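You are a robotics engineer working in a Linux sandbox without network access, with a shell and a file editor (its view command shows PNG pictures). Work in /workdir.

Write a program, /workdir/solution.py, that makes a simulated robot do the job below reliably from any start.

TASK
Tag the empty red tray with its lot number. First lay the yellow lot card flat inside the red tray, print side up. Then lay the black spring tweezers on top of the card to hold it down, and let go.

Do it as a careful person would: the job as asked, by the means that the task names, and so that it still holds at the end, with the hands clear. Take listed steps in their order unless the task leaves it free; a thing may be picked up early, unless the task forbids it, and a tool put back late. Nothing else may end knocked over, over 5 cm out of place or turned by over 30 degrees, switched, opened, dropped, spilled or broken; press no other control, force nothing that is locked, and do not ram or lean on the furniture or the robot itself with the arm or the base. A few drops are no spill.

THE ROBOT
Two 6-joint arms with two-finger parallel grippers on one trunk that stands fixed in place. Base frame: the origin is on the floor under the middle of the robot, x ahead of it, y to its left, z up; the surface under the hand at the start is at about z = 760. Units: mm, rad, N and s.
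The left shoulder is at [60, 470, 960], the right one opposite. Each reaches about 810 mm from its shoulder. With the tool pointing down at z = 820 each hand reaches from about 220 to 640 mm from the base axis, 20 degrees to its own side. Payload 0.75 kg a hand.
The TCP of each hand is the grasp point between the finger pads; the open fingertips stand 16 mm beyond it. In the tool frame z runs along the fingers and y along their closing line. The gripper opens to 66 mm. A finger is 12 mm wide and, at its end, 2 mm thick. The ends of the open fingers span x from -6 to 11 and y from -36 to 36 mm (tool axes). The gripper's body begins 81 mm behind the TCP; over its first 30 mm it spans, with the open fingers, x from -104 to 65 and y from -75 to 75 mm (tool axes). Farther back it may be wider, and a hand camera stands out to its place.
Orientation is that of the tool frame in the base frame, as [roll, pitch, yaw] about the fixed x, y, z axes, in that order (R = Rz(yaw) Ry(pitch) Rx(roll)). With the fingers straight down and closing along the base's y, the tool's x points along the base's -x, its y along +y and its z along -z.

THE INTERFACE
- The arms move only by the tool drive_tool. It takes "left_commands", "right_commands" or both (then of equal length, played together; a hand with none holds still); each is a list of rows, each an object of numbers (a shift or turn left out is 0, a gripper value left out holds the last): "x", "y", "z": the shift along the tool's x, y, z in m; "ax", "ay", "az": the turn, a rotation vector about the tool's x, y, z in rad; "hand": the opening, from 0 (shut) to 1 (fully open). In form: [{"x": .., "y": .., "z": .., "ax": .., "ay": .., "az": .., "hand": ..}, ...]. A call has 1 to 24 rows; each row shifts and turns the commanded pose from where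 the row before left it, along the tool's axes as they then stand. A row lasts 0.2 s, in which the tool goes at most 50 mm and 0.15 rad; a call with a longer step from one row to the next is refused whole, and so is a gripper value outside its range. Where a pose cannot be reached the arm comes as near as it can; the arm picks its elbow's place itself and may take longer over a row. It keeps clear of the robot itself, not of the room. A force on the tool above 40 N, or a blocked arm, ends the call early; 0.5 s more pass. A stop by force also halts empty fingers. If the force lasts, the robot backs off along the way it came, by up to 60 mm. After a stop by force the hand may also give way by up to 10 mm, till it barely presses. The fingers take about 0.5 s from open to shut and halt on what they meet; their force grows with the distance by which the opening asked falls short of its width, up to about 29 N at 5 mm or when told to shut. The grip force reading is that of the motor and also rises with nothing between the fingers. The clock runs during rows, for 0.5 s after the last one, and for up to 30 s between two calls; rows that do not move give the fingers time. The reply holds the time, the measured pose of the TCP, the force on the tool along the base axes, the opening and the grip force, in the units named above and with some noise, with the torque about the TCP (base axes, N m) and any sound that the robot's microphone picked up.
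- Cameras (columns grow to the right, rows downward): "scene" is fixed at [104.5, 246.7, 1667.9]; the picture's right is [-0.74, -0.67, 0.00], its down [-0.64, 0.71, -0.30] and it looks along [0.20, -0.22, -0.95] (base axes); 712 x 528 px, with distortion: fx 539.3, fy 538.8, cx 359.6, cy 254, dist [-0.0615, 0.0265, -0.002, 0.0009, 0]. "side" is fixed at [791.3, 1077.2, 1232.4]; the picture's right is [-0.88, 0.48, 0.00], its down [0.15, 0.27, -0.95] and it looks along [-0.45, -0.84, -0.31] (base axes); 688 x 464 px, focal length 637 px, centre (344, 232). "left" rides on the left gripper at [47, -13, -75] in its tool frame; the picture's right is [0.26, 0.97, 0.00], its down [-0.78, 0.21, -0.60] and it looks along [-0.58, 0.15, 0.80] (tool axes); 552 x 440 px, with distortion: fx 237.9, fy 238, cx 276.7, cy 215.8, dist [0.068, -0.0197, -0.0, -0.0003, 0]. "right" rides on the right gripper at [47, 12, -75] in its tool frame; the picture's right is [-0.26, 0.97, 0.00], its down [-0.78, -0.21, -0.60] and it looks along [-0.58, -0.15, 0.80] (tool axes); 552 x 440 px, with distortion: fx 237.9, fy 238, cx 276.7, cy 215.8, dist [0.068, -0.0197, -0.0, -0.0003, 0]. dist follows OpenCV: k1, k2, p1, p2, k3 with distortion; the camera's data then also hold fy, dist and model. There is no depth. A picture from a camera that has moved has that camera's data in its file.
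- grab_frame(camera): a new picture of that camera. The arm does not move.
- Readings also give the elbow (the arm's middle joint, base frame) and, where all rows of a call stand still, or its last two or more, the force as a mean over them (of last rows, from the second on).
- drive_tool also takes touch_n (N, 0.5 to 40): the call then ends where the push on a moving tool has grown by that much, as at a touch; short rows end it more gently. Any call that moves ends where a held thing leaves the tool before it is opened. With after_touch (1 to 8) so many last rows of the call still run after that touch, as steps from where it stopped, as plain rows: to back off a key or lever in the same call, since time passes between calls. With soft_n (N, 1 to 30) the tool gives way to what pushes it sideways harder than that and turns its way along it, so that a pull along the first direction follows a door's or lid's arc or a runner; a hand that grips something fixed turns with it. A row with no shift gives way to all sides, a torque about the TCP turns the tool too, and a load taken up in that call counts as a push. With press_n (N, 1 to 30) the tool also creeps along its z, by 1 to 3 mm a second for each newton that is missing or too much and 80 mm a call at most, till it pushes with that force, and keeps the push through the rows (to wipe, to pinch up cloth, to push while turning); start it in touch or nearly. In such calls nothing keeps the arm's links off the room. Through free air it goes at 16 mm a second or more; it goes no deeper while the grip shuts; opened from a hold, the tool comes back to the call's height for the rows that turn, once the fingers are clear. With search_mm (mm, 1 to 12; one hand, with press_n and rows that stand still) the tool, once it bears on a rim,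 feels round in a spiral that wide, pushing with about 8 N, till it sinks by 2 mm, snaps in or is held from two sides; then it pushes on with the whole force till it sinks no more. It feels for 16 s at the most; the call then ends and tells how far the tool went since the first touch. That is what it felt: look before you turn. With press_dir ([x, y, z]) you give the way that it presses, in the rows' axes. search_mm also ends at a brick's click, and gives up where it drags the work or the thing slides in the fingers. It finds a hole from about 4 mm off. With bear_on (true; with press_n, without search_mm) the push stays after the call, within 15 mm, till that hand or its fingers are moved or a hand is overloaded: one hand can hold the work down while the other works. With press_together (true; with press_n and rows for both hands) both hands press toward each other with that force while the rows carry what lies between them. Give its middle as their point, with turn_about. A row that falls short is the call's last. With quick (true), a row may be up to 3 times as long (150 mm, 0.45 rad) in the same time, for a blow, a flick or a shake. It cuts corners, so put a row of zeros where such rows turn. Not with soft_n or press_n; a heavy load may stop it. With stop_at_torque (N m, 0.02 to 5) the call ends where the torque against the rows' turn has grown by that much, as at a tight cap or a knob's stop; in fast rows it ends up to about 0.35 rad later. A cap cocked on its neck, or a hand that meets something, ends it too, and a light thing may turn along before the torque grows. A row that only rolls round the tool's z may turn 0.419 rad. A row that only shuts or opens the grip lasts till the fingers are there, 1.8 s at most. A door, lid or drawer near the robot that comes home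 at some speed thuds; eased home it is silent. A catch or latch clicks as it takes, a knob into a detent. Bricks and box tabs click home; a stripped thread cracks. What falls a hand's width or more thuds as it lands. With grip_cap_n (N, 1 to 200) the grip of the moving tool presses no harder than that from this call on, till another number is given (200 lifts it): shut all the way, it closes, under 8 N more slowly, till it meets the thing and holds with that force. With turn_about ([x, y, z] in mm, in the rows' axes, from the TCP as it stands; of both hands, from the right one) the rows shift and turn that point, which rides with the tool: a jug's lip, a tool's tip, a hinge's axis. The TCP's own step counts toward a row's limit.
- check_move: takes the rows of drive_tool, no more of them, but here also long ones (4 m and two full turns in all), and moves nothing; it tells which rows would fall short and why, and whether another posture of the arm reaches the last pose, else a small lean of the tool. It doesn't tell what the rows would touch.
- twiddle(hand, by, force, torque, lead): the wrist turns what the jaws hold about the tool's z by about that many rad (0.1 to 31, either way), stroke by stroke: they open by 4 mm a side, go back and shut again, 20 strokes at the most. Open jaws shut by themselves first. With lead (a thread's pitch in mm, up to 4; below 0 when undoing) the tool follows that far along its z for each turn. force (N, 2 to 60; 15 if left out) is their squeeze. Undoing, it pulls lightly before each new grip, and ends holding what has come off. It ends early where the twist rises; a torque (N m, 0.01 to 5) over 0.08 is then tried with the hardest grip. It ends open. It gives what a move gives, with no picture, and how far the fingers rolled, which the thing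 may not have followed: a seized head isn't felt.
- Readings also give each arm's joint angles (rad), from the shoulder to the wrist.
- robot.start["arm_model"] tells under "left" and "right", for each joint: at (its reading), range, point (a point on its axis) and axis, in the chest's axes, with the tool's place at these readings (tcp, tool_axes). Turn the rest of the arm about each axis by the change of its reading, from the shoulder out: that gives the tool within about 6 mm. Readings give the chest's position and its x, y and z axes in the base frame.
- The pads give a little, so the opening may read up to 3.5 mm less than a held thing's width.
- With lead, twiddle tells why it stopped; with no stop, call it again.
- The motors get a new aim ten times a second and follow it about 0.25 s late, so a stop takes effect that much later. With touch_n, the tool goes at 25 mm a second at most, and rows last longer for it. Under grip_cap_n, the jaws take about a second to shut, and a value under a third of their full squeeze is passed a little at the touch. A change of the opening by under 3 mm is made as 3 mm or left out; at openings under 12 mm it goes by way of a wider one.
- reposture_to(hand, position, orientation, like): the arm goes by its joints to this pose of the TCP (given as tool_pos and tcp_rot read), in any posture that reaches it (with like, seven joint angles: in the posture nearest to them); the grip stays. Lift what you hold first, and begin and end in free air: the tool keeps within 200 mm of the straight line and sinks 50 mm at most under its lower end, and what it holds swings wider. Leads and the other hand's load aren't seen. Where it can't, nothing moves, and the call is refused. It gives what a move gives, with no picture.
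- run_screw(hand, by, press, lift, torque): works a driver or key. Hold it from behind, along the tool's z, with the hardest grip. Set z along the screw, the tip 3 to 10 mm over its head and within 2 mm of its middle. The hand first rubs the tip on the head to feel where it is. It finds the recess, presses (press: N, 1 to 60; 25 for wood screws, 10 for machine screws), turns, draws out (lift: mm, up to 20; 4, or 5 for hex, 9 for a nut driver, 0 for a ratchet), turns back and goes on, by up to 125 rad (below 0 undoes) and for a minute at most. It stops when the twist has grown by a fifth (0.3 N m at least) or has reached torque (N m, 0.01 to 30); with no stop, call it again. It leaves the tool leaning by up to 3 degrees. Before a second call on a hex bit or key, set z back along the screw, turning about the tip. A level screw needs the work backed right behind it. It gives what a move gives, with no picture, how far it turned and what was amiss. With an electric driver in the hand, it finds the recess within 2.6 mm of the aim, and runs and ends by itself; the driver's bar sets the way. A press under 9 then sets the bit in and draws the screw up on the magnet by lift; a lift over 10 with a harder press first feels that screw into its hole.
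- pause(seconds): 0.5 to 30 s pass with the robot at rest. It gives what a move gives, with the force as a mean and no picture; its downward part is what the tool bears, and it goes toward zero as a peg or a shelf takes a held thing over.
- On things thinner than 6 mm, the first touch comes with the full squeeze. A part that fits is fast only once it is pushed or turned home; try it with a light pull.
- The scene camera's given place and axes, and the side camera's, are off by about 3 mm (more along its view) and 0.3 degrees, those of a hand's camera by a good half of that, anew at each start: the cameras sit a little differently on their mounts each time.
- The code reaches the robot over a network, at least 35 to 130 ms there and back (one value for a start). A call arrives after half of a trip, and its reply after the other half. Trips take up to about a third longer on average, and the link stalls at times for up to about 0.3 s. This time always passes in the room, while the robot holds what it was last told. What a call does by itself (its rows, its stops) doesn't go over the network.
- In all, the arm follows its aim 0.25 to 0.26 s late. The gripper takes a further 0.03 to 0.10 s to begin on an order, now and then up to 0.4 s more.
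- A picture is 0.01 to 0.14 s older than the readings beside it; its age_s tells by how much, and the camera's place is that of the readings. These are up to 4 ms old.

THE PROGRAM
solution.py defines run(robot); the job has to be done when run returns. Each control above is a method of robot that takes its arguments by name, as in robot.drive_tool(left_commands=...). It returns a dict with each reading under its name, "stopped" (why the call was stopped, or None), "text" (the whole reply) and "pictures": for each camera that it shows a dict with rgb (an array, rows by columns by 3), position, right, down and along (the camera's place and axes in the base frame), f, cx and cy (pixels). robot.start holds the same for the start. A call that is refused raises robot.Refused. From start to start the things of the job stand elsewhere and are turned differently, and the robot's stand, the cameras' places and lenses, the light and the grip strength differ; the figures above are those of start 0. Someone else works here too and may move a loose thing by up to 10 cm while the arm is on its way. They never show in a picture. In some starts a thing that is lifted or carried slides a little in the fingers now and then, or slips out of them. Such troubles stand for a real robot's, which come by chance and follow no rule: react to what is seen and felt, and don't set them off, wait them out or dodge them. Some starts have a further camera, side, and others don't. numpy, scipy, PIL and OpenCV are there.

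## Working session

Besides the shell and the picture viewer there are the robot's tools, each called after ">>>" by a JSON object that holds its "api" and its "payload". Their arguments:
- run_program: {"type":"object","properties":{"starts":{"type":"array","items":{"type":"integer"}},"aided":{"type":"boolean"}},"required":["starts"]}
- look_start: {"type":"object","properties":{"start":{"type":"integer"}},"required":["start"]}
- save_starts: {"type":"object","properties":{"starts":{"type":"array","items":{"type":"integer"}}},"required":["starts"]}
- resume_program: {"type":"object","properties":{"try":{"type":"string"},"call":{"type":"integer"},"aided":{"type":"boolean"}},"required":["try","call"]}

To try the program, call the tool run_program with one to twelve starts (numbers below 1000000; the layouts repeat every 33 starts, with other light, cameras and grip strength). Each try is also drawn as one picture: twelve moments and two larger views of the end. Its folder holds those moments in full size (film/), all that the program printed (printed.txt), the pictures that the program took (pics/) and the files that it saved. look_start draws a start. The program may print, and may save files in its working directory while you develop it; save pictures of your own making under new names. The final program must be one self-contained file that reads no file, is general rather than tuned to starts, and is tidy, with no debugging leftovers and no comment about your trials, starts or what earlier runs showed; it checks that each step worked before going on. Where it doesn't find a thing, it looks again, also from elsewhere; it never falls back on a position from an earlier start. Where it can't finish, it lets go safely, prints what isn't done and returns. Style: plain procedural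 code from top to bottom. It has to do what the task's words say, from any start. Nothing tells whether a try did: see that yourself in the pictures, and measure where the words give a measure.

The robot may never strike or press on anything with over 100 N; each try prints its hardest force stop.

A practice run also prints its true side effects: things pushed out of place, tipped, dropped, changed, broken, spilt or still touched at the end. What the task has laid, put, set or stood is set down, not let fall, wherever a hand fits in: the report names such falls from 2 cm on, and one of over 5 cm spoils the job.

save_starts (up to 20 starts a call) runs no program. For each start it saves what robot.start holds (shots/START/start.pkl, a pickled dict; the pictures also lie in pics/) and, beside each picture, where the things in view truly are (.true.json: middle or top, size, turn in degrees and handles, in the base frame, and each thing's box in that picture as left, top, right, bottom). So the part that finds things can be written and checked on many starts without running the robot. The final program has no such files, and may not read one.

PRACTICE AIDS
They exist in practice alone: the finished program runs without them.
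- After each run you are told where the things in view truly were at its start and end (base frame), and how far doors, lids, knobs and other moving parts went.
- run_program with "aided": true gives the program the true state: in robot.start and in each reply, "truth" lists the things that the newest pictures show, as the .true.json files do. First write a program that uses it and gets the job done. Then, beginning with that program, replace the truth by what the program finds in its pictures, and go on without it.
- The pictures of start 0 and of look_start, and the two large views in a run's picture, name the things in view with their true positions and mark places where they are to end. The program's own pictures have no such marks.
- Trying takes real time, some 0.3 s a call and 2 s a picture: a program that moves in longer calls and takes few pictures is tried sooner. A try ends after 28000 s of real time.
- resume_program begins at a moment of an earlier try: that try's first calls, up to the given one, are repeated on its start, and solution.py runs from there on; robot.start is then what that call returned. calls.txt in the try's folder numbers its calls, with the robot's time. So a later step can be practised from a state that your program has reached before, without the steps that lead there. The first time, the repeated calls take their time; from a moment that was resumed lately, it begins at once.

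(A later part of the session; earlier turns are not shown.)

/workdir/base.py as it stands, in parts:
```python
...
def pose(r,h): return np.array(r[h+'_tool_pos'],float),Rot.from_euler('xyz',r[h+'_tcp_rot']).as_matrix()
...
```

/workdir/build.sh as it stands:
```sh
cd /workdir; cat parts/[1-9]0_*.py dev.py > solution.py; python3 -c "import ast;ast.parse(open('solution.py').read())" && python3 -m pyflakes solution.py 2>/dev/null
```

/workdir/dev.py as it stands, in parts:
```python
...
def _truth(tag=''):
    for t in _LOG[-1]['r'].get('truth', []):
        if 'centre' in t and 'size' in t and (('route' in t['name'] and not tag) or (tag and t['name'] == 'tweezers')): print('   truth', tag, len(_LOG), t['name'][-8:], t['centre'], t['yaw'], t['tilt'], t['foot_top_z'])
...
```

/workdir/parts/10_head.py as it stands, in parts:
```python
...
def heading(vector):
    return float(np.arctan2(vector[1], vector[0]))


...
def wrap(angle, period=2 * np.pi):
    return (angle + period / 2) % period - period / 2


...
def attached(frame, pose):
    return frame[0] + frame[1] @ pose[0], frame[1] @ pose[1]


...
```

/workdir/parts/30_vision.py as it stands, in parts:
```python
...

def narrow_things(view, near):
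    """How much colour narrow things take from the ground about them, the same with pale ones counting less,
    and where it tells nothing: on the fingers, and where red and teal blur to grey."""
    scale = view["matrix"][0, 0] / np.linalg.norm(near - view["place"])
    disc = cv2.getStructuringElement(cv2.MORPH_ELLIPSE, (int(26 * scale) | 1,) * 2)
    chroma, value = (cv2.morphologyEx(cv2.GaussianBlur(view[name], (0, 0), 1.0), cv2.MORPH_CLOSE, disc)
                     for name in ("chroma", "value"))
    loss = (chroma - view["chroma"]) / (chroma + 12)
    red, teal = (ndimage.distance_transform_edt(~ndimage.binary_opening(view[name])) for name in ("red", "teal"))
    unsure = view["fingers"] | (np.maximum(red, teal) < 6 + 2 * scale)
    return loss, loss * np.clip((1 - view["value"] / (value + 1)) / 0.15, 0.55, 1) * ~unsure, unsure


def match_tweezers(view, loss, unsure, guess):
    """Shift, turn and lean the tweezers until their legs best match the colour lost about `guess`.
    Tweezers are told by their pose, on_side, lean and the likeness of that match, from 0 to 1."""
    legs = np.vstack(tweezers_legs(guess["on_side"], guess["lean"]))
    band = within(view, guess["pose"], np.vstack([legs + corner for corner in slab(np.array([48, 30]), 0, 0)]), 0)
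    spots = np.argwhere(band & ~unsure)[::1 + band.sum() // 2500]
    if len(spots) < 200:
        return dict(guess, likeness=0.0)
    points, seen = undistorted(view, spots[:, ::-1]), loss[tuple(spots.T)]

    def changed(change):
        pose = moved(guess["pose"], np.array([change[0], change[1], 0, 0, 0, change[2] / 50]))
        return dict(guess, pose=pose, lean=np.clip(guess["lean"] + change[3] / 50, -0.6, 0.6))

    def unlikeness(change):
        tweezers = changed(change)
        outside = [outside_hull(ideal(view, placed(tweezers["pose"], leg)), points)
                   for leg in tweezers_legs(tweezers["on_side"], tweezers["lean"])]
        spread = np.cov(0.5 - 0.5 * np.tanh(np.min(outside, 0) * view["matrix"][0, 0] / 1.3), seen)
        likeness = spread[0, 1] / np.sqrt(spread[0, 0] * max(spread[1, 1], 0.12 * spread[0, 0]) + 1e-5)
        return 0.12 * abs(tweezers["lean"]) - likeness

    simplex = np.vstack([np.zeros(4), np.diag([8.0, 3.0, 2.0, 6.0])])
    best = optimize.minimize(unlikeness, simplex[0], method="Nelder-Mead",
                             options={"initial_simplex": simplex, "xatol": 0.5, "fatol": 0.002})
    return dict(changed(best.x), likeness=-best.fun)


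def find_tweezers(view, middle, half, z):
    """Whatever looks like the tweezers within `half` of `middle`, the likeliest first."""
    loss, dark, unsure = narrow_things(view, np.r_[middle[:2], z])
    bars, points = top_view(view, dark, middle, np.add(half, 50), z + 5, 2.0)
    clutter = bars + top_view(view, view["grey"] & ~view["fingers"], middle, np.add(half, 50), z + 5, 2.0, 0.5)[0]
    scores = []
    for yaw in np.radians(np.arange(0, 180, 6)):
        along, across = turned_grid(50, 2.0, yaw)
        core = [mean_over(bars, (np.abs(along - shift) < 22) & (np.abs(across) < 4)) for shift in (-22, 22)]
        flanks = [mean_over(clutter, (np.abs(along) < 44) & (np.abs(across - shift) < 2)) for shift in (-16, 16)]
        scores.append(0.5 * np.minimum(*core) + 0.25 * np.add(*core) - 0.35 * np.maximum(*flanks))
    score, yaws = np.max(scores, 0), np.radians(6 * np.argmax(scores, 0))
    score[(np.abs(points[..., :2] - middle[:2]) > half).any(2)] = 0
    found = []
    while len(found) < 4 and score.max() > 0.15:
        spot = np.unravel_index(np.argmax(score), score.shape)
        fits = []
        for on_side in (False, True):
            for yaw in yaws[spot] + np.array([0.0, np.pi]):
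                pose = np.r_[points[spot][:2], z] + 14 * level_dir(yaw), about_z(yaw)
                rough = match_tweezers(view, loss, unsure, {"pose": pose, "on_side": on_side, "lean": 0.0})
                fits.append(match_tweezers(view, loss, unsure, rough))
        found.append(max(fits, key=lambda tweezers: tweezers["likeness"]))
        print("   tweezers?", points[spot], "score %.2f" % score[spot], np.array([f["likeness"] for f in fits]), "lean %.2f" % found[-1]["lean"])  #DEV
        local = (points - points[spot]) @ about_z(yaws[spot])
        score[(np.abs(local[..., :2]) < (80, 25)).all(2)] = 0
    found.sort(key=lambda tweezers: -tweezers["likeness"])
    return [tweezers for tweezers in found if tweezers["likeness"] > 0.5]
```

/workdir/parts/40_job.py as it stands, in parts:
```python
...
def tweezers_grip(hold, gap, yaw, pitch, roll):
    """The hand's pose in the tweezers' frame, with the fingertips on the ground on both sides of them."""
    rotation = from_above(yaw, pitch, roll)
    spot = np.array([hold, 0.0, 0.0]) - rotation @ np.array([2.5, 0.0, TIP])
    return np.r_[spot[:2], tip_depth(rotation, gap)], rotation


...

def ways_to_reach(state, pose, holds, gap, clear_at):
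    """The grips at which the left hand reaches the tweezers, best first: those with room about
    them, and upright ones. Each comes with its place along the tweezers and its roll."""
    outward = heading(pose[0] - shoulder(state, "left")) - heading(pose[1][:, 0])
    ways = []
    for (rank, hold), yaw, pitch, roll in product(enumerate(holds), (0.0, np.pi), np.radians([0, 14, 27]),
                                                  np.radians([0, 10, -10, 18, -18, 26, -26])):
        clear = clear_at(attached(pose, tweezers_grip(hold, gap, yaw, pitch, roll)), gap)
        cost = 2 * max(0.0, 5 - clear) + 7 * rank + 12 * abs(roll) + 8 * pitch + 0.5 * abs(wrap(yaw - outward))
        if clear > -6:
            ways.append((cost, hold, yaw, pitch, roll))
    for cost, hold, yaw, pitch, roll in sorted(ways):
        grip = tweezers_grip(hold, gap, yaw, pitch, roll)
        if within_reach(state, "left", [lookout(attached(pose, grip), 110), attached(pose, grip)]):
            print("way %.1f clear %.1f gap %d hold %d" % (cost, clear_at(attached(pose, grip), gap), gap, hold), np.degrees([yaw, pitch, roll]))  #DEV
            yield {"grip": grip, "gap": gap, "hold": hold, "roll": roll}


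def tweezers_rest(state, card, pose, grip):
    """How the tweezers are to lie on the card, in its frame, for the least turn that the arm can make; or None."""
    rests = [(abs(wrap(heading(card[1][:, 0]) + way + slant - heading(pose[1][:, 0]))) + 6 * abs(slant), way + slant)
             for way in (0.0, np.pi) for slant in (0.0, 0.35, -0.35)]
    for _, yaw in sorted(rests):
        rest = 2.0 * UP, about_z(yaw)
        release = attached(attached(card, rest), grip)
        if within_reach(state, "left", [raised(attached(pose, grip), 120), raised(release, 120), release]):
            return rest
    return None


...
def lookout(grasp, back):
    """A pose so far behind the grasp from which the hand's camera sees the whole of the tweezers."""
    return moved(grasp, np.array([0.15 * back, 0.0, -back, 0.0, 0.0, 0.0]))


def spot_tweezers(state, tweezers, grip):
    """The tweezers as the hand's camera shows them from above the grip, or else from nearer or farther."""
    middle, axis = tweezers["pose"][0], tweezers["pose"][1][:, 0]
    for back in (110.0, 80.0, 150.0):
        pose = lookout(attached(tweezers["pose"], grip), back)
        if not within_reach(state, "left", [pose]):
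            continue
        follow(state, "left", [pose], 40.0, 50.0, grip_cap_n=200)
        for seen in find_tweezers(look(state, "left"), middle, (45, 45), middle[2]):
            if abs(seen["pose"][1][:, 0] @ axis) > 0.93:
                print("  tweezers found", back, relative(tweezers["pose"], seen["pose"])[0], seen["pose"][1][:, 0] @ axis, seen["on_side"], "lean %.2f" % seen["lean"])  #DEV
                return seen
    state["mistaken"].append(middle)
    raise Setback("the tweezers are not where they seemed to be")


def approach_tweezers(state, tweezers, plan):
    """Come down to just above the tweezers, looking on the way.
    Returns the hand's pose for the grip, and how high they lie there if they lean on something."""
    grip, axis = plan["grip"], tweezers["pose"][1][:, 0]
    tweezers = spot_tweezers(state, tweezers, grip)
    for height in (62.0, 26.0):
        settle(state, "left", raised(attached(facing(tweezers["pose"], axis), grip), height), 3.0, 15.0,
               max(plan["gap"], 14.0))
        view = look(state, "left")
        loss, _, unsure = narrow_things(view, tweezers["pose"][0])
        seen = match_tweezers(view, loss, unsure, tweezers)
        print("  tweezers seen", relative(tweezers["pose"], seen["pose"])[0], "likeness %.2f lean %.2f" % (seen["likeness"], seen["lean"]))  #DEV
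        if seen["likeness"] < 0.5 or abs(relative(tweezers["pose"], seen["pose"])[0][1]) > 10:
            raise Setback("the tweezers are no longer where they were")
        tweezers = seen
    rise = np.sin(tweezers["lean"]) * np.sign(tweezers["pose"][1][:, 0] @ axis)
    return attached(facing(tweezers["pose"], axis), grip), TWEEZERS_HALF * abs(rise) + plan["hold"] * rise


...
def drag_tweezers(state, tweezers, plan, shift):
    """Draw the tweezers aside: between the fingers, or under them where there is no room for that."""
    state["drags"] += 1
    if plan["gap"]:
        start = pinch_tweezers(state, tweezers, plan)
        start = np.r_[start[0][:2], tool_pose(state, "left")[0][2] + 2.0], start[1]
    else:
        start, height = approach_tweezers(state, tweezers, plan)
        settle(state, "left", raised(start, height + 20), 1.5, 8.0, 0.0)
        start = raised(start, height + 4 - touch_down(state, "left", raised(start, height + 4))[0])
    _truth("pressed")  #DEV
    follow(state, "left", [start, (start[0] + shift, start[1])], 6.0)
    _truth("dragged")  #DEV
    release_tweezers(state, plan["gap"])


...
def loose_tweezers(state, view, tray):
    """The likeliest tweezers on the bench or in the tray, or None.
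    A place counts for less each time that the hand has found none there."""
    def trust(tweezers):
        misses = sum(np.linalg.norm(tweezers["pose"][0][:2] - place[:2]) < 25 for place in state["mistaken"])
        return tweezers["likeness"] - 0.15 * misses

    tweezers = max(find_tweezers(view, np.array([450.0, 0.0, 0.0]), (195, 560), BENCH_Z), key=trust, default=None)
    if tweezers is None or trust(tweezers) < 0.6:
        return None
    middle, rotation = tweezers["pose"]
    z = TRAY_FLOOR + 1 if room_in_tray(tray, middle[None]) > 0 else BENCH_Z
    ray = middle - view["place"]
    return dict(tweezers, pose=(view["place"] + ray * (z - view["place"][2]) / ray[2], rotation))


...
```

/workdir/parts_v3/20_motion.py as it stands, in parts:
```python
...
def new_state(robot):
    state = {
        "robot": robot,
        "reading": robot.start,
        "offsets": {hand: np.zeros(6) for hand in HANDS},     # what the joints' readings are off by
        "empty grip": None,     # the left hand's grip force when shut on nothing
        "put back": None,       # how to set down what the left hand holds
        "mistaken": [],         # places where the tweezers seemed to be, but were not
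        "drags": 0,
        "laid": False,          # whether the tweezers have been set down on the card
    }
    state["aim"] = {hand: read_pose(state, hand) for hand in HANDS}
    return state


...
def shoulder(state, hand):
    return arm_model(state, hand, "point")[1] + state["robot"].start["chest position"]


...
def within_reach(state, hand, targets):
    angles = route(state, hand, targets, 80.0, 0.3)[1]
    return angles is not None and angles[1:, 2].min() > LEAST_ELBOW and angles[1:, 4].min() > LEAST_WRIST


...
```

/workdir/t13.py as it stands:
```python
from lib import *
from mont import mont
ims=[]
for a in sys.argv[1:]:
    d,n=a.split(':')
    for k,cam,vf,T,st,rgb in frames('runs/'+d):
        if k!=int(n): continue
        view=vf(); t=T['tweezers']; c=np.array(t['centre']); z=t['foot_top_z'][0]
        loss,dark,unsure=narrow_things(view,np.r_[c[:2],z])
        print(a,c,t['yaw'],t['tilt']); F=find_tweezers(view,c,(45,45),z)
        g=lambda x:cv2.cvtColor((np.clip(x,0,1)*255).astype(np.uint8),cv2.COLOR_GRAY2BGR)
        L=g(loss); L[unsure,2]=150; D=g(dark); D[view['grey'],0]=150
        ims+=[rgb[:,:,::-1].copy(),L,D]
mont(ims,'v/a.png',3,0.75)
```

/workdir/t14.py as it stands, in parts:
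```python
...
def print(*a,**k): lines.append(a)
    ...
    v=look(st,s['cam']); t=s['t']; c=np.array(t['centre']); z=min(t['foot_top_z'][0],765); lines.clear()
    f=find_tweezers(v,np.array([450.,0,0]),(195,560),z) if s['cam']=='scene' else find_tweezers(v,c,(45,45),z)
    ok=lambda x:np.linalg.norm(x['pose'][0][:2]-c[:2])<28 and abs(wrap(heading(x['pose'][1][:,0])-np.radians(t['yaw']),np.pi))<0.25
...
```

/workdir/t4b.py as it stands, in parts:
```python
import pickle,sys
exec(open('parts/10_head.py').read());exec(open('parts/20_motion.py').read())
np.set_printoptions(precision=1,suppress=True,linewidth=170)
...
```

View /workdir/v/a.png

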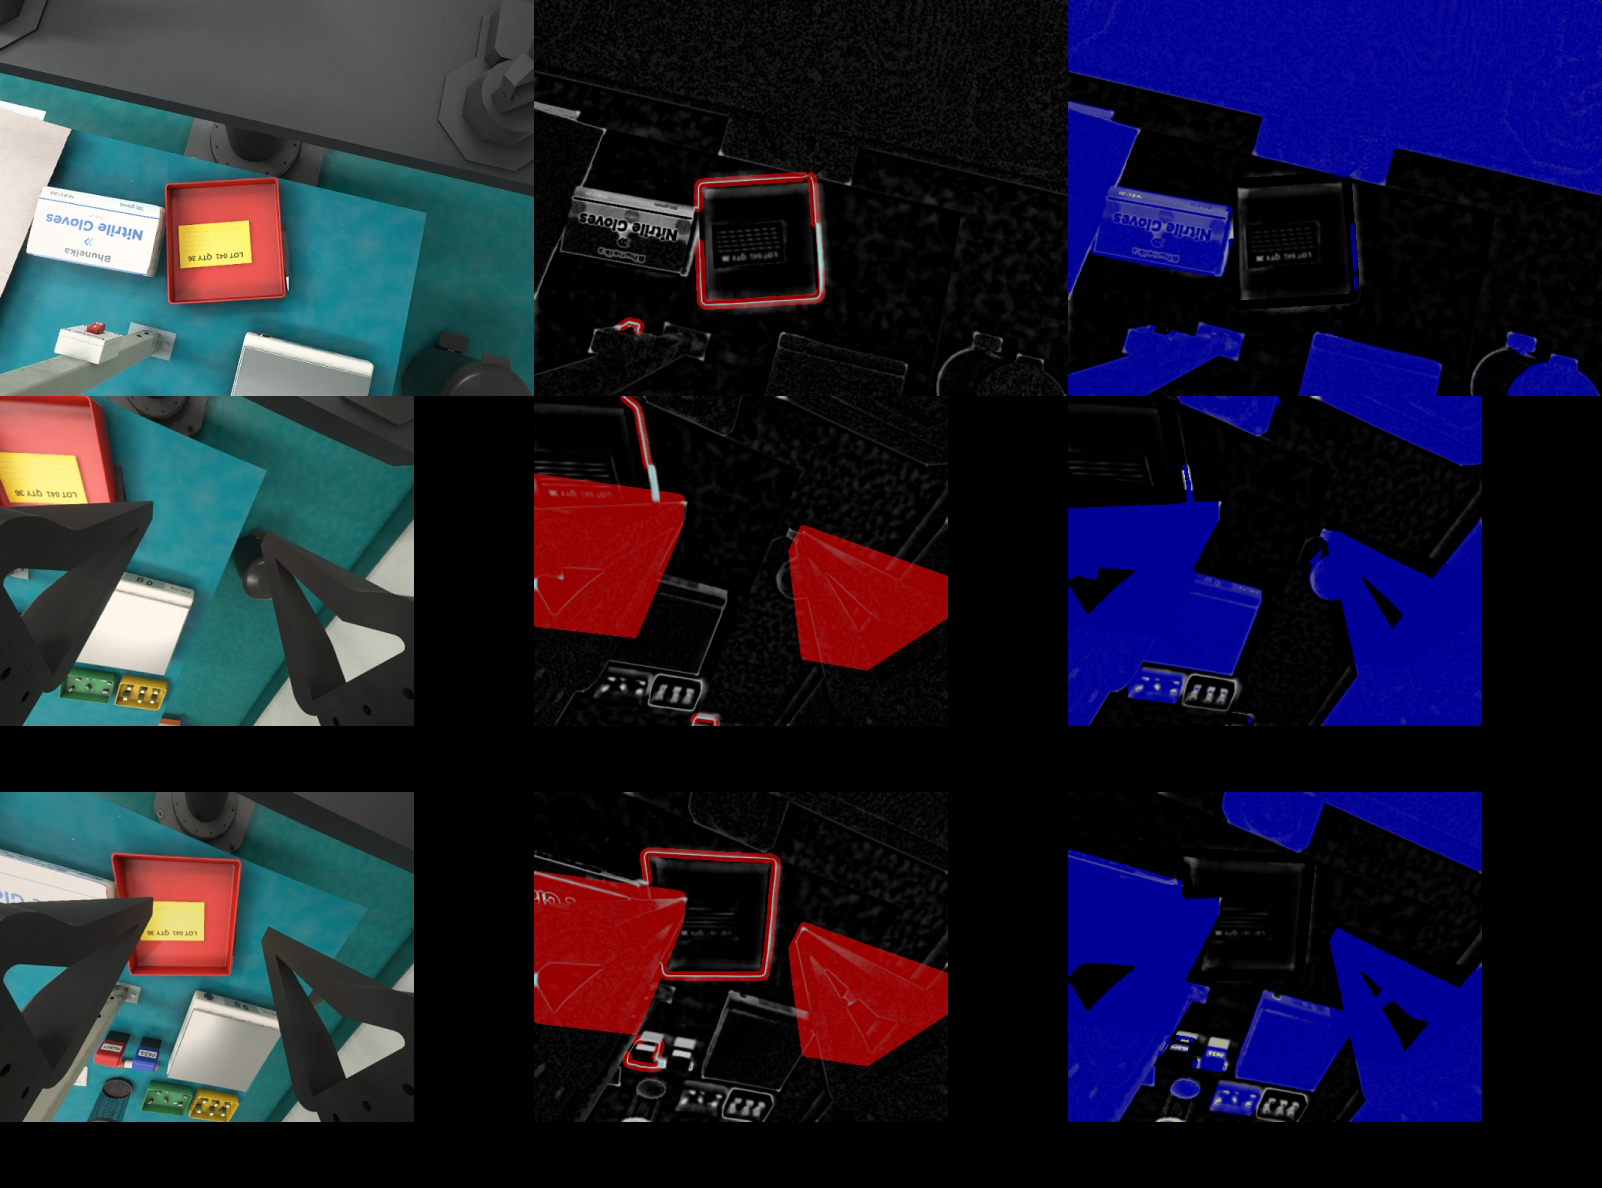

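```bash
cd /workdir && export OMP_NUM_THREADS=1 OPENBLAS_NUM_THREADS=1; cp -r parts parts_v4; python3 - <<'E'
p='parts/30_vision.py'; s=open(p).read()
a=s.index('def narrow_things'); b=s.index('def match_tweezers')
s=s[:a]+'''def narrow_things(view, near):
    """How much colour narrow things take from the ground about them, and the same with pale ones
    counting less. The thin grey seam where red and teal blur together is left out."""
    scale = view["matrix"][0, 0] / np.linalg.norm(near - view["place"])
    disc = cv2.getStructuringElement(cv2.MORPH_ELLIPSE, (int(26 * scale) | 1,) * 2)
    chroma, value = (cv2.morphologyEx(cv2.GaussianBlur(view[name], (0, 0), 1.0), cv2.MORPH_CLOSE, disc)
                     for name in ("chroma", "value"))
    loss = (chroma - view["chroma"]) / (chroma + 12)
    red, teal = (ndimage.distance_transform_edt(~ndimage.binary_opening(view[name])) for name in ("red", "teal"))
    broad = cv2.morphologyEx(loss, cv2.MORPH_OPEN, cv2.getStructuringElement(cv2.MORPH_ELLIPSE, (5, 5)))
    loss = np.where(np.maximum(red, teal) < 6 + 2 * scale, np.clip(1.4 * broad - 0.3, 0, 1), loss)
    return loss, loss * np.clip((1 - view["value"] / (value + 1)) / 0.15, 0.55, 1) * ~view["fingers"]


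'''+s[b:]
s=s.replace('def match_tweezers(view, loss, unsure, guess)','def match_tweezers(view, loss, guess)').replace('band & ~unsure','band & ~view["fingers"]').replace('loss, dark, unsure = narrow','loss, dark = narrow').replace('match_tweezers(view, loss, unsure, ','match_tweezers(view, loss, ')
open(p,'w').write(s)
p='parts/40_job.py'; s=open(p).read()
s=s.replace('''        loss, _, unsure = narrow_things(view, tweezers["pose"][0])
        seen = match_tweezers(view, loss, unsure, tweezers)
''','''        seen = match_tweezers(view, narrow_things(view, tweezers["pose"][0])[0], tweezers)
''')
open(p,'w').write(s)
p='t13.py'; s=open(p).read()
s=s.replace("loss,dark,unsure=","unsure=view['fingers']; loss,dark=")
open(p,'w').write(s)
E
python3 mkset.py 19; timeout 560 python3 t14.py scene seam
```

```text
214 85
013_start2:52 tilt 89 z 1033 score 0.00 like 0.00 false 0.53 side None flipped None lean 0.00
013_start2:56 tilt 90 z 5 score 0.00 like 0.00 false 0.86 side None flipped None lean 0.00
017_start51:82 tilt 136 z 803 score 0.47 like 0.00 false 0.84 side None flipped None lean 0.00
018_start2:44 tilt 90 z 765 score 0.24 like 0.83 false 0.54 side True flipped False lean -0.00
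018_start31:81 tilt 90 z 771 score 0.33 like 0.70 false 0.00 side False flipped False lean -0.00
018_start31:133 tilt 90 z 771 score 0.33 like 0.73 false 0.00 side False flipped True lean -0.00
019_start21:62 tilt 90 z 765 score 0.28 like 0.84 false 0.57 side False flipped False lean 0.00
019_start21:89 tilt 90 z 771 score 0.37 like 0.73 false 0.00 side True flipped False lean -0.00
019_start21:114 tilt 90 z 771 score 0.36 like 0.79 false 0.00 side False flipped False lean 0.00
019_start31:86 tilt 61 z 1037 score 0.00 like 0.00 false 0.61 side None flipped None lean 0.00
019_start31:92 tilt 61 z 1035 score 0.00 like 0.00 false 0.61 side None flipped None lean 0.00
019_start31:112 tilt 60 z 1037 score 0.00 like 0.00 false 0.61 side None flipped None lean 0.00
019_start31:154 tilt 65 z 1033 score 0.00 like 0.00 false 0.59 side None flipped None lean 0.00
019_start31:165 tilt 0 z 1 score 0.00 like 0.00 false 0.66 side None flipped None lean 0.00
n 129 median score 0.61 like 0.96
```

```bash
cd /workdir && export OMP_NUM_THREADS=1 OPENBLAS_NUM_THREADS=1; timeout 560 python3 t14.py left seam; python3 - <<'E'
import pickle
for c in ('scene','left'):
    r=pickle.load(open(f'res_{c}_seam.pkl','rb'))
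    print(sorted((round(x[2],2),n) for n,x in r.items() if x[3])[:7])
    print([(n,round(x[2],2),round(x[3],2)) for n,x in r.items() if '017_start39' in n or '017_start50' in n])
E
```

```text
017_start39:47 tilt 92 z 788 score 0.00 like 0.00 false 0.56 side None flipped None lean 0.00
017_start39:64 tilt 92 z 788 score 0.00 like 0.00 false 0.00 side None flipped None lean 0.00
017_start39:96 tilt 90 z 765 score 0.45 like 0.80 false 0.00 side False flipped False lean 0.00
017_start46:29 tilt 0 z 761 score 0.59 like 0.95 false 0.00 side False flipped True lean -0.00
017_start51:50 tilt 90 z 771 score 0.44 like 0.72 false 0.00 side True flipped False lean 0.00
017_start51:67 tilt 89 z 771 score 0.44 like 0.73 false 0.00 side True flipped False lean -0.00
018_start11:72 tilt 90 z 771 score 0.45 like 0.63 false 0.00 side True flipped False lean -0.00
018_start11:94 tilt 90 z 771 score 0.47 like 0.65 false 0.00 side True flipped False lean -0.00
018_start11:118 tilt 90 z 771 score 0.47 like 0.59 false 0.00 side True flipped False lean 0.01
018_start2:87 tilt 90 z 771 score 0.51 like 0.63 false 0.00 side True flipped False lean 0.00
018_start2:119 tilt 90 z 771 score 0.51 like 0.68 false 0.00 side True flipped False lean -0.00
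018_start31:83 tilt 90 z 771 score 0.47 like 0.69 false 0.00 side True flipped False lean -0.00
018_start31:135 tilt 90 z 771 score 0.50 like 0.70 false 0.00 side True flipped False lean -0.00
019_start2:86 tilt 90 z 771 score 0.51 like 0.62 false 0.00 side True flipped False lean -0.00
019_start21:91 tilt 90 z 771 score 0.49 like 0.66 false 0.00 side True flipped False lean -0.00
n 85 median score 0.64 like 0.97
[(0.24, '018_start2:44'), (0.25, '017_start39:61'), (0.26, '017_start39:45'), (0.28, '019_start21:62'), (0.29, '018_start2:59'), (0.33, '018_start31:133'), (0.33, '018_start31:42')]
[('017_start39:27', 0.7, np.float64(0.98)), ('017_start39:45', 0.26, np.float64(0.81)), ('017_start39:61', 0.25, np.float64(0.82)), ('017_start39:94', 0.47, np.float64(0.9)), ('017_start39:112', 0.8, np.float64(0.98)), ('017_start39:131', 0.81, np.float64(0.98)), ('017_start39:147', 0.74, np.float64(0.97)), ('017_start39:171', 0.82, np.float64(0.99)), ('017_start50:31', 0.76, np.float64(0.99)), ('017_start50:39', 0.77, np.float64(0.99)), ('017_start50:56', 0.6, np.float64(0.92))]
[(0.33, '018_start2:46'), (0.34, '018_start11:48'), (0.35, '018_start21:48'), (0.36, '018_start2:61'), (0.37, '019_start21:49'), (0.38, '014_start15:42'), (0.39, '012_start12:28')]
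[('017_start39:29', 0.64, np.float64(0.97)), ('017_start39:47', 0, 0), ('017_start39:64', 0, 0), ('017_start39:96', 0.45, np.float64(0.8)), ('017_start39:114', 0.69, np.float64(0.9)), ('017_start39:133', 0.7, np.float64(0.92)), ('017_start50:33', 0.79, np.float64(0.98)), ('017_start50:41', 0.81, np.float64(0.99))]
```

```bash
cd /workdir && export OMP_NUM_THREADS=1 OPENBLAS_NUM_THREADS=1; python3 - <<'E'
p='parts/30_vision.py'; s=open(p).read()
s=s.replace('def find_tweezers(view, middle, half, z):','def find_tweezers(view, middle, half, z, faintest=0.2):').replace('score.max() > 0.15:','score.max() > faintest:')
open(p,'w').write(s)
p='parts/40_job.py'; s=open(p).read()
s=s.replace('(45, 45), middle[2]):','(45, 45), middle[2], 0.08):')
s=s.replace('tweezers["likeness"] - 0.15 * misses','tweezers["likeness"] - 0.1 * misses').replace('trust(tweezers) < 0.6:','trust(tweezers) < 0.65:')
open(p,'w').write(s)
p='t14.py'; s=open(p).read()
s=s.replace('(45,45),z)','(45,45),z,0.08)')
open(p,'w').write(s)
E
python3 t13.py 017_start39:47 017_start39:64 020_start50:11 | cut -c1-120;  timeout 560 python3 t14.py left seam | grep -v "z 771"
```

```text
017_start39:47 [364. 262. 788.] 77.0 92
017_start39:64 [372. 261. 788.] 59.0 92
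020_start50:11 [389. 167. 761.] 17.0 0
017_start39:47 tilt 92 z 788 score 0.00 like 0.00 false 0.56 side None flipped None lean 0.00
017_start39:64 tilt 92 z 788 score 0.00 like 0.00 false 0.00 side None flipped None lean 0.00
017_start39:96 tilt 90 z 765 score 0.45 like 0.80 false 0.00 side False flipped False lean 0.00
017_start46:29 tilt 0 z 761 score 0.59 like 0.95 false 0.00 side False flipped True lean -0.00
n 85 median score 0.64 like 0.97
```

View /workdir/v/a.png

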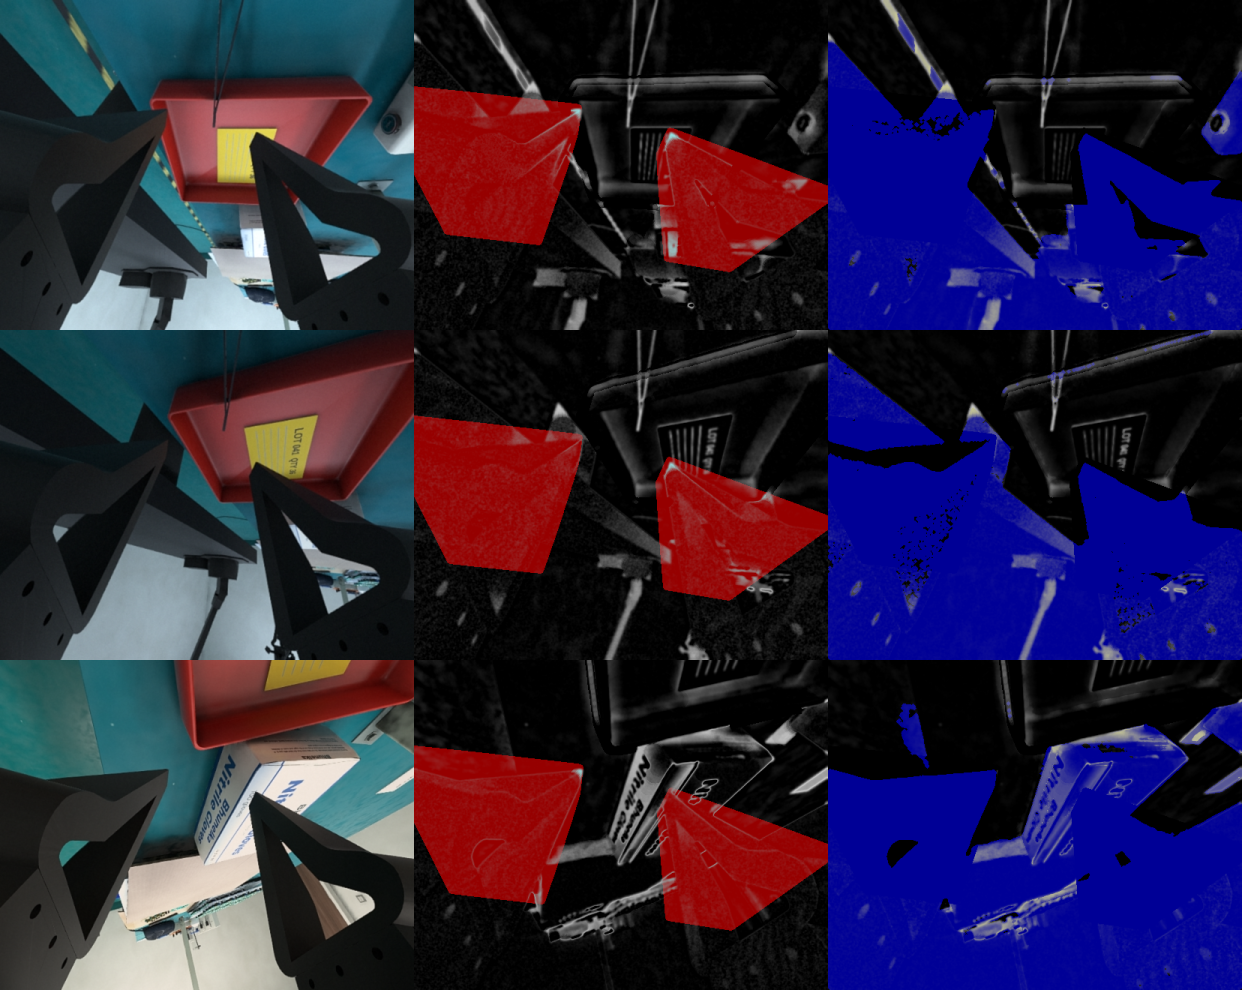

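```bash
cd /workdir && sh build.sh
```

```text
(no output)
```

>>> {"api": "resume_program", "payload": {"try": "017_start50", "call": 55, "aided": true}}

```text
start 50: the program ran to its end; ended at 446 s after 149 calls; force stops 0; side effects: reject tray was pushed out of place; picture: runs/021_start50/film.png
truly, at the start (base frame, mm): lot 041 route card middle [420.0, -83.0, 827.0], turned -90.0 degrees; red reject tray top [368.0, 157.0, 764.0], turned 6.0 degrees; tweezers middle [442.0, 360.0, 761.0], turned 25.0 degrees; bench lamp switch middle [542.0, -30.0, 1090.0], turned to 12.0 degrees (shut -12.0, open 12.0); tweezer leg middle [439.0, 358.0, 770.0], turned to 10.6 degrees (shut 11.0, open 0.0); box of nitrile gloves middle [420.0, -143.0, 793.0], turned -90.0 degrees; tare key middle [528.0, 160.0, 786.0], slid to -0.0 (shut 0.0, open 2.0); bench scale middle [650.0, 240.0, 786.0], turned -90.0 degrees; red reject tray middle [368.0, 157.0, 780.0], turned 6.0 degrees; pass stamp middle [720.0, 70.0, 795.0], turned -90.0 degrees; reject stamp middle [720.0, -10.0, 795.0], turned -90.0 degrees
truly, at the end (base frame, mm): lot 041 route card middle [397.0, 38.0, 765.0], turned -72.0 degrees; red reject tray top [387.0, 55.0, 764.0], turned 17.0 degrees; tweezers middle [389.0, 167.0, 765.0], turned 12.0 degrees; plastic separator sheet middle [430.0, -551.0, 800.0], turned -90.0 degrees; cardboard cover sheet middle [469.0, -532.0, 803.0], turned -90.0 degrees; plastic separator sheet middle [448.0, -555.0, 779.0], turned -90.0 degrees; circuit board panel middle [365.0, -385.0, 769.0], turned 179.0 degrees
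truly, parts that move: bench lamp switch turns from -12 (shut) to 12 (open) degrees: 12 at the start, 12 to 12 on the way, 12 at the end; tweezer leg turns from 11 (shut) to 0 (open) degrees: 10.6 at the start, 8.7 to 10.7 on the way, 10.7 at the end; tare key slides from 0 (shut) to 2 (open) mm: -0 at the start, -0 to -0 on the way, -0 at the end
Setback: a pose is out of reach
Setback: a pose is out of reach
Setback: a pose is out of reach
Setback: a pose is out of reach
Setback: a pose is out of reach
Setback: a pose is out of reach
Setback: a pose is out of reach
Setback: a pose is out of reach
Setback: a pose is out of reach
Setback: a pose is out of reach
Setback: a pose is out of reach
Setback: a pose is out of reach
Setback: a pose is out of reach
Not done: the tweezers have not been laid on the card.
```

```bash
cd /workdir && grep -v "correct\|laying\|ute card\|sight\|tweezers?" runs/021_start50/trace.txt | cut -c1-130 | head -70
```

```text
[0] start keys True
[1] survey tray [390.3  52.4 760. ] 17 card [399.5  34.3 764.3] room 11.9 share 1.00
[2] empty grip 22.4 0.0
[2] way 26.1 clear -5.1 gap 21 hold 0 [  0.   0. -26.]
[2] drag (13.0, array([-11.36,  38.35,   0.  ]))
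[2] tweezers [391.16 164.17 760.  ] False lean 0.00 like 0.92 cramped True
[4]   tweezers found 110.0 [-6.8   9.12  0.  ] 0.9957137981304289 False lean 0.00
[8]   tweezers seen [ 4.55 -1.5   0.  ] likeness 0.93 lean 0.04
[12]   tweezers seen [-10.06  -1.81   0.  ] likeness 0.97 lean 0.00
[14]   touch 2.0 [ 1.7   7.68 -1.66] 5.5 [-6.0, 11.3, 27.2]
[15]   ease [ 1.5   8.08 -1.86] [-5.4, 9.6, 20.8]
[16]   ease [ 1.2   8.28 -1.96] [0.0, 3.2, 11.0]
[17]   ease [ 1.    8.48 -2.06] [2.2, -0.5, 6.0]
[18] tweezers width 0.0 [-0.8   8.58 -3.26]
[18]    truth taken 18 tweezers [388.0, 167.0, 765.0] 12.0 90 [760.0, 770.0]
[18]    truth pressed 18 tweezers [388.0, 167.0, 765.0] 12.0 90 [760.0, 770.0]
[19]    truth dragged 19 tweezers [389.0, 167.0, 765.0] 12.0 90 [760.0, 770.0]
[23] survey tray [390.44  52.52 760.  ] 17 card [399.65  34.21 764.41] room 11.8 share 1.00
[23] way 16.1 clear 1.2 gap 21 hold 0 [180.  14.  26.]
[23] drag (13.0, array([-16.35,  36.51,   0.  ]))
[23] tweezers [388.96 169.67 760.  ] False lean 0.00 like 0.80 cramped True
[26]   tweezers found 110.0 [-7.33  8.38  0.  ] 0.9741654525247285 True lean -0.02
[30]   tweezers seen [ 6.26 -3.86  0.  ] likeness 0.87 lean 0.04
[30] Setback: a pose is out of reach
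[33] survey tray [390.45  52.52 760.  ] 17 card [399.66  34.22 764.53] room 11.7 share 1.00
[33] way 16.0 clear 1.2 gap 21 hold 0 [180.  14.  26.]
[33] drag (13.0, array([-16.13,  36.6 ,   0.  ]))
[33] tweezers [388.9  169.63 760.  ] False lean -0.00 like 0.80 cramped True
[36]   tweezers found 110.0 [-6.93  8.5   0.  ] 0.9815841364460798 True lean 0.02
[39]   tweezers seen [ 9.17 -3.12  0.  ] likeness 0.89 lean 0.10
[39] Setback: a pose is out of reach
[42] survey tray [390.45  52.52 760.  ] 17 card [399.64  34.21 764.36] room 11.8 share 1.00
[42] way 16.1 clear 1.1 gap 21 hold 0 [180.  14.  26.]
[42] drag (13.0, array([-16.21,  36.57,   0.  ]))
[42] tweezers [388.65 169.52 760.  ] False lean 0.00 like 0.80 cramped True
[45]   tweezers found 110.0 [-8.08  8.04  0.  ] 0.9754447963413184 True lean -0.01
[49]   tweezers seen [ 6.11 -3.43  0.  ] likeness 0.87 lean 0.03
[49] Setback: a pose is out of reach
[52] survey tray [390.44  52.52 760.  ] 17 card [399.63  34.19 764.09] room 11.8 share 1.00
[52] way 15.9 clear 1.3 gap 21 hold 0 [180.  14.  26.]
[52] tweezers [388.83 169.72 760.  ] False lean 0.00 like 0.81 cramped False
[55]   tweezers found 110.0 [-7.87  8.52  0.  ] 0.9756755848610466 True lean -0.02
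[59]   tweezers seen [ 6.82 -3.87  0.  ] likeness 0.88 lean 0.05
[59] Setback: a pose is out of reach
[62] survey tray [390.45  52.52 760.  ] 17 card [399.66  34.22 764.45] room 11.8 share 1.00
[62] way 16.1 clear 1.1 gap 21 hold 0 [180.  14.  26.]
[62] tweezers [388.38 169.45 760.  ] False lean 0.00 like 0.80 cramped False
[65]   tweezers found 110.0 [-6.41  9.39  0.  ] 0.9705419001543614 True lean -0.05
[69]   tweezers seen [ 6.16 -5.18  0.  ] likeness 0.88 lean 0.04
[69] Setback: a pose is out of reach
[72] survey tray [390.45  52.51 760.  ] 17 card [399.65  34.2  764.22] room 11.8 share 1.00
[72] way 15.9 clear 1.2 gap 21 hold 0 [180.  14.  26.]
[72] tweezers [388.89 169.71 760.  ] False lean -0.00 like 0.81 cramped False
[75]   tweezers found 110.0 [-7.92  8.49  0.  ] 0.972788217992768 True lean -0.02
[78]   tweezers seen [ 6.6  -3.99  0.  ] likeness 0.88 lean 0.03
[78] Setback: a pose is out of reach
[81] survey tray [390.45  52.52 760.  ] 17 card [399.69  34.27 764.97] room 11.8 share 1.00
[81] way 16.1 clear 1.2 gap 21 hold 0 [180.  14.  26.]
[81] tweezers [388.68 169.54 760.  ] False lean 0.00 like 0.80 cramped False
[84]   tweezers found 110.0 [-8.47  9.03  0.  ] 0.9736387524904647 True lean -0.03
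[88]   tweezers seen [ 6.   -4.49  0.  ] likeness 0.88 lean 0.03
[88] Setback: a pose is out of reach
[91] survey tray [390.45  52.52 760.  ] 17 card [399.65  34.25 764.58] room 11.8 share 1.00
[91] way 16.3 clear 1.0 gap 21 hold 0 [180.  14.  26.]
[91] tweezers [388.57 169.43 760.  ] False lean 0.00 like 0.80 cramped False
[94]   tweezers found 110.0 [-9.72  9.22  0.  ] 0.972718627886441 True lean -0.02
[98]   tweezers seen [ 8.04 -4.31  0.  ] likeness 0.88 lean 0.04
[98] Setback: a pose is out of reach
[101] survey tray [390.45  52.53 760.  ] 17 card [399.64  34.2  764.26] room 11.7 share 1.00
[101] way 16.0 clear 1.2 gap 21 hold 0 [180.  14.  26.]
```

```bash
cd /workdir && python3 - <<'E'
p='parts/40_job.py'; s=open(p).read()
a=s.index('def ways_to_reach'); b=s.index('def tweezers_rest')
s=s[:a]+'''def ways_to_reach(state, pose, holds, gap, clear_at):
    """The grips at which the left hand reaches the tweezers, best first: those with room about them,
    upright ones, and those that have not failed yet."""
    outward = heading(pose[0] - shoulder(state, "left")) - heading(pose[1][:, 0])
    plans = []
    for (rank, hold), yaw, pitch, roll in product(enumerate(holds), (0.0, np.pi), np.radians([0, 14, 27]),
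                                                  np.radians([0, 10, -10, 18, -18, 26, -26, 33, -33])):
        way = (hold, gap, yaw, pitch, roll)
        clear = clear_at(attached(pose, tweezers_grip(*way)), gap)
        cost = (2 * max(0.0, 5 - clear) + 7 * rank + 12 * abs(roll) + 8 * pitch + 0.5 * abs(wrap(yaw - outward))
                + 3 * state["failed ways"].count(way))
        if clear > 0:
            plans.append({"cost": cost, "way": way, "grip": tweezers_grip(*way), "hold": hold, "gap": gap, "roll": roll})
    for plan in sorted(plans, key=lambda plan: plan["cost"]):
        grasp = attached(pose, plan["grip"])
        if within_reach(state, "left", [lookout(grasp, 110), grasp]):
            print("way %.1f clear %.1f gap %d hold %d" % (plan["cost"], clear_at(grasp, gap), gap, plan["hold"]), np.degrees(plan["way"][2:]))  #DEV
            yield plan


'''+s[b:]
s=s.replace('''    tweezers = spot_tweezers(state, tweezers, grip)
''','''    state["failed ways"].append(plan["way"])
    tweezers = spot_tweezers(state, tweezers, grip)
''')
s=s.replace('''    rise = np.sin(tweezers["lean"])''','''    state["failed ways"].pop()
    rise = np.sin(tweezers["lean"])''')
s=s.replace('''    state["drags"] += 1
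    if plan["gap"]:''','''    if plan["gap"]:''')
s=s.replace('''    _truth("pressed")  #DEV
''','''    _truth("pressed")  #DEV
    state["drags"] += 1
''')
open(p,'w').write(s)
p='parts/20_motion.py'; s=open(p).read()
s=s.replace('''        "drags": 0,
''','''        "failed ways": [],      # grips with which the hand did not get down to the tweezers
        "drags": 0,             # how often the tweezers have been drawn aside
''')
open(p,'w').write(s)
E
sh build.sh
```

```text
(no output)
```

>>> {"api": "resume_program", "payload": {"try": "017_start50", "call": 55, "aided": true}}

```text
start 50: the program ran to its end; ended at 504 s after 255 calls; force stops 0; side effects: reject tray was pushed out of place; picture: runs/022_start50/film.png
truly, at the start (base frame, mm): lot 041 route card middle [420.0, -83.0, 827.0], turned -90.0 degrees; red reject tray top [368.0, 157.0, 764.0], turned 6.0 degrees; tweezers middle [442.0, 360.0, 761.0], turned 25.0 degrees; bench lamp switch middle [542.0, -30.0, 1090.0], turned to 12.0 degrees (shut -12.0, open 12.0); tweezer leg middle [439.0, 358.0, 770.0], turned to 10.6 degrees (shut 11.0, open 0.0); box of nitrile gloves middle [420.0, -143.0, 793.0], turned -90.0 degrees; tare key middle [528.0, 160.0, 786.0], slid to -0.0 (shut 0.0, open 2.0); bench scale middle [650.0, 240.0, 786.0], turned -90.0 degrees; red reject tray middle [368.0, 157.0, 780.0], turned 6.0 degrees; pass stamp middle [720.0, 70.0, 795.0], turned -90.0 degrees; reject stamp middle [720.0, -10.0, 795.0], turned -90.0 degrees
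truly, at the end (base frame, mm): lot 041 route card middle [397.0, 38.0, 765.0], turned -72.0 degrees; red reject tray top [387.0, 55.0, 764.0], turned 17.0 degrees; tweezers middle [389.0, 167.0, 761.0], turned 17.0 degrees; plastic separator sheet middle [430.0, -551.0, 800.0], turned -90.0 degrees; cardboard cover sheet middle [469.0, -532.0, 803.0], turned -90.0 degrees; plastic separator sheet middle [448.0, -555.0, 779.0], turned -90.0 degrees; circuit board panel middle [365.0, -385.0, 769.0], turned 179.0 degrees
truly, parts that move: bench lamp switch turns from -12 (shut) to 12 (open) degrees: 12 at the start, 12 to 12 on the way, 12 at the end; tweezer leg turns from 11 (shut) to 0 (open) degrees: 10.6 at the start, 10.6 to 10.6 on the way, 10.6 at the end; tare key slides from 0 (shut) to 2 (open) mm: -0 at the start, -0 to -0 on the way, -0 at the end
Setback: the left hand did not get to its place
Setback: the left hand did not get to its place
Setback: the left hand did not get to its place
Setback: the left hand did not get to its place
Setback: the left hand did not get to its place
Setback: the left hand did not get to its place
Not done: the tweezers have not been laid on the card.
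```

```bash
cd /workdir && grep -v "correct\|laying\|ute card\|sight\|tweezers?\|survey" runs/022_start50/trace.txt | cut -c1-130 | head -70
```

```text
[0] start keys True
[2] empty grip 22.4 0.0
[2] way 7.0 clear 4.5 gap 0 hold -22 [  0.   0. -26.]
[2] drag (13.0, array([-11.36,  38.35,   0.  ]))
[2] tweezers [391.16 164.17 760.  ] False lean 0.00 like 0.92 cramped True
[4]   tweezers found 110.0 [-7.85  7.04  0.  ] 0.9960111951391791 False lean -0.00
[8]   tweezers seen [ 4.02 -2.53  0.  ] likeness 0.90 lean -0.00
[12]   tweezers seen [-1.16 -0.82  0.  ] likeness 0.94 lean 0.04
[13] Setback: the left hand did not get to its place
[16] way 7.0 clear 4.5 gap 0 hold -22 [  0.   0. -26.]
[16] drag (13.0, array([-11.41,  38.34,   0.  ]))
[16] tweezers [390.8  164.05 760.  ] False lean 0.00 like 0.92 cramped True
[18]   tweezers found 110.0 [-7.58  7.17  0.  ] 0.9969537635945761 False lean 0.02
[22]   tweezers seen [ 3.68 -2.96  0.  ] likeness 0.90 lean -0.00
[27]   tweezers seen [ 0.   -1.46  0.  ] likeness 0.92 lean 0.00
[33]   touch 2.0 [ 3.97  5.8  -6.21] 6.1 [-6.4, 6.3, 5.7]
[34]   touch 5.0 [ 3.67  5.5  -6.31] 6.1 [12.8, -6.8, -5.4]
[35]   touch 8.0 [ 3.97  5.5  -6.21] 6.1 [-8.5, 9.8, 21.6]
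[35]    truth pressed 35 tweezers [389.0, 167.0, 761.0] 17.0 0 [760.0, 762.0]
[36]    truth dragged 36 tweezers [389.0, 167.0, 761.0] 17.0 0 [760.0, 762.0]
[41] way 7.0 clear 4.5 gap 0 hold -22 [  0.   0. -26.]
[41] drag (13.0, array([-11.25,  38.39,   0.  ]))
[41] tweezers [391.23 164.1  760.  ] False lean -0.00 like 0.92 cramped True
[43]   tweezers found 110.0 [-7.79  6.72  0.  ] 0.9955930152414777 False lean 0.00
[47]   tweezers seen [ 3.68 -2.56  0.  ] likeness 0.92 lean 0.00
[51]   tweezers seen [ 0.07 -0.77  0.  ] likeness 0.92 lean 0.04
[57]   touch 2.0 [ 2.    6.8  -7.63] 3.8 [-9.0, 8.8, 7.9]
[57]    truth pressed 57 tweezers [389.0, 167.0, 761.0] 17.0 0 [760.0, 762.0]
[58]    truth dragged 58 tweezers [389.0, 167.0, 761.0] 17.0 0 [760.0, 762.0]
[63] way 7.0 clear 4.5 gap 0 hold -22 [  0.   0. -26.]
[63] drag (13.0, array([-11.41,  38.34,   0.  ]))
[63] tweezers [390.96 164.06 760.  ] False lean 0.00 like 0.92 cramped True
[65]   tweezers found 110.0 [-8.22  6.88  0.  ] 0.9956686820530602 False lean -0.00
[69]   tweezers seen [ 4.44 -2.47  0.  ] likeness 0.90 lean -0.01
[73]   tweezers seen [ 0.34 -0.98  0.  ] likeness 0.93 lean 0.04
[80]   touch 2.0 [ 4.11  8.48 -7.9 ] 6.6 [-1.8, 6.0, 12.7]
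[80]    truth pressed 80 tweezers [389.0, 167.0, 761.0] 17.0 0 [760.0, 762.0]
[81]    truth dragged 81 tweezers [389.0, 167.0, 761.0] 17.0 0 [760.0, 762.0]
[86] way 7.0 clear 4.5 gap 0 hold -22 [  0.   0. -26.]
[86] drag (13.0, array([-11.28,  38.38,   0.  ]))
[86] tweezers [391.46 164.21 760.  ] False lean 0.00 like 0.92 cramped True
[88]   tweezers found 110.0 [-9.18  6.74  0.  ] 0.9959218604381245 False lean -0.00
[93]   tweezers seen [ 5.07 -1.63  0.  ] likeness 0.89 lean 0.03
[97]   tweezers seen [-1.86 -1.68  0.  ] likeness 0.94 lean -0.01
[104]   touch 2.0 [ 1.41  6.82 -6.53] 5.4 [-7.7, 9.1, 10.7]
[104]    truth pressed 104 tweezers [389.0, 167.0, 761.0] 17.0 0 [760.0, 762.0]
[105]    truth dragged 105 tweezers [389.0, 167.0, 761.0] 17.0 0 [760.0, 762.0]
[110] way 7.0 clear 4.5 gap 0 hold -22 [  0.   0. -26.]
[110] drag (13.0, array([-11.17,  38.41,   0.  ]))
[110] tweezers [391.18 164.08 760.  ] False lean -0.00 like 0.92 cramped True
[112]   tweezers found 110.0 [-8.23  7.12  0.  ] 0.9967665685888568 False lean -0.00
[116]   tweezers seen [ 4.2  -2.55  0.  ] likeness 0.91 lean -0.01
[120]   tweezers seen [-0.02 -1.09  0.  ] likeness 0.94 lean 0.02
[121] Setback: the left hand did not get to its place
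[124] way 7.0 clear 4.5 gap 0 hold -22 [  0.   0. -26.]
[124] drag (13.0, array([-11.17,  38.41,   0.  ]))
[124] tweezers [391.18 164.08 760.  ] False lean -0.00 like 0.92 cramped True
[126]   tweezers found 110.0 [-8.5   7.01  0.  ] 0.9959448609831164 False lean -0.00
[130]   tweezers seen [ 4.93 -2.86  0.  ] likeness 0.91 lean -0.01
[134]   tweezers seen [-0.37 -1.31  0.  ] likeness 0.94 lean -0.00
[139]   touch 2.0 [ 1.12  6.69 -6.  ] 6.0 [-8.0, 8.2, 11.2]
[139]    truth pressed 139 tweezers [389.0, 167.0, 761.0] 17.0 0 [760.0, 762.0]
[140]    truth dragged 140 tweezers [389.0, 167.0, 761.0] 17.0 0 [760.0, 762.0]
[145] way 7.0 clear 4.5 gap 0 hold -22 [  0.   0. -26.]
[145] drag (13.0, array([-11.25,  38.39,   0.  ]))
[145] tweezers [390.74 163.98 760.  ] False lean -0.00 like 0.92 cramped True
[147]   tweezers found 110.0 [-7.44  6.94  0.  ] 0.9950703488655018 False lean -0.01
[151]   tweezers seen [ 3.69 -2.32  0.  ] likeness 0.89 lean -0.01
[152] Setback: the left hand did not get to its place
[155] way 7.4 clear 5.1 gap 0 hold -22 [  0.   0. -33.]
```

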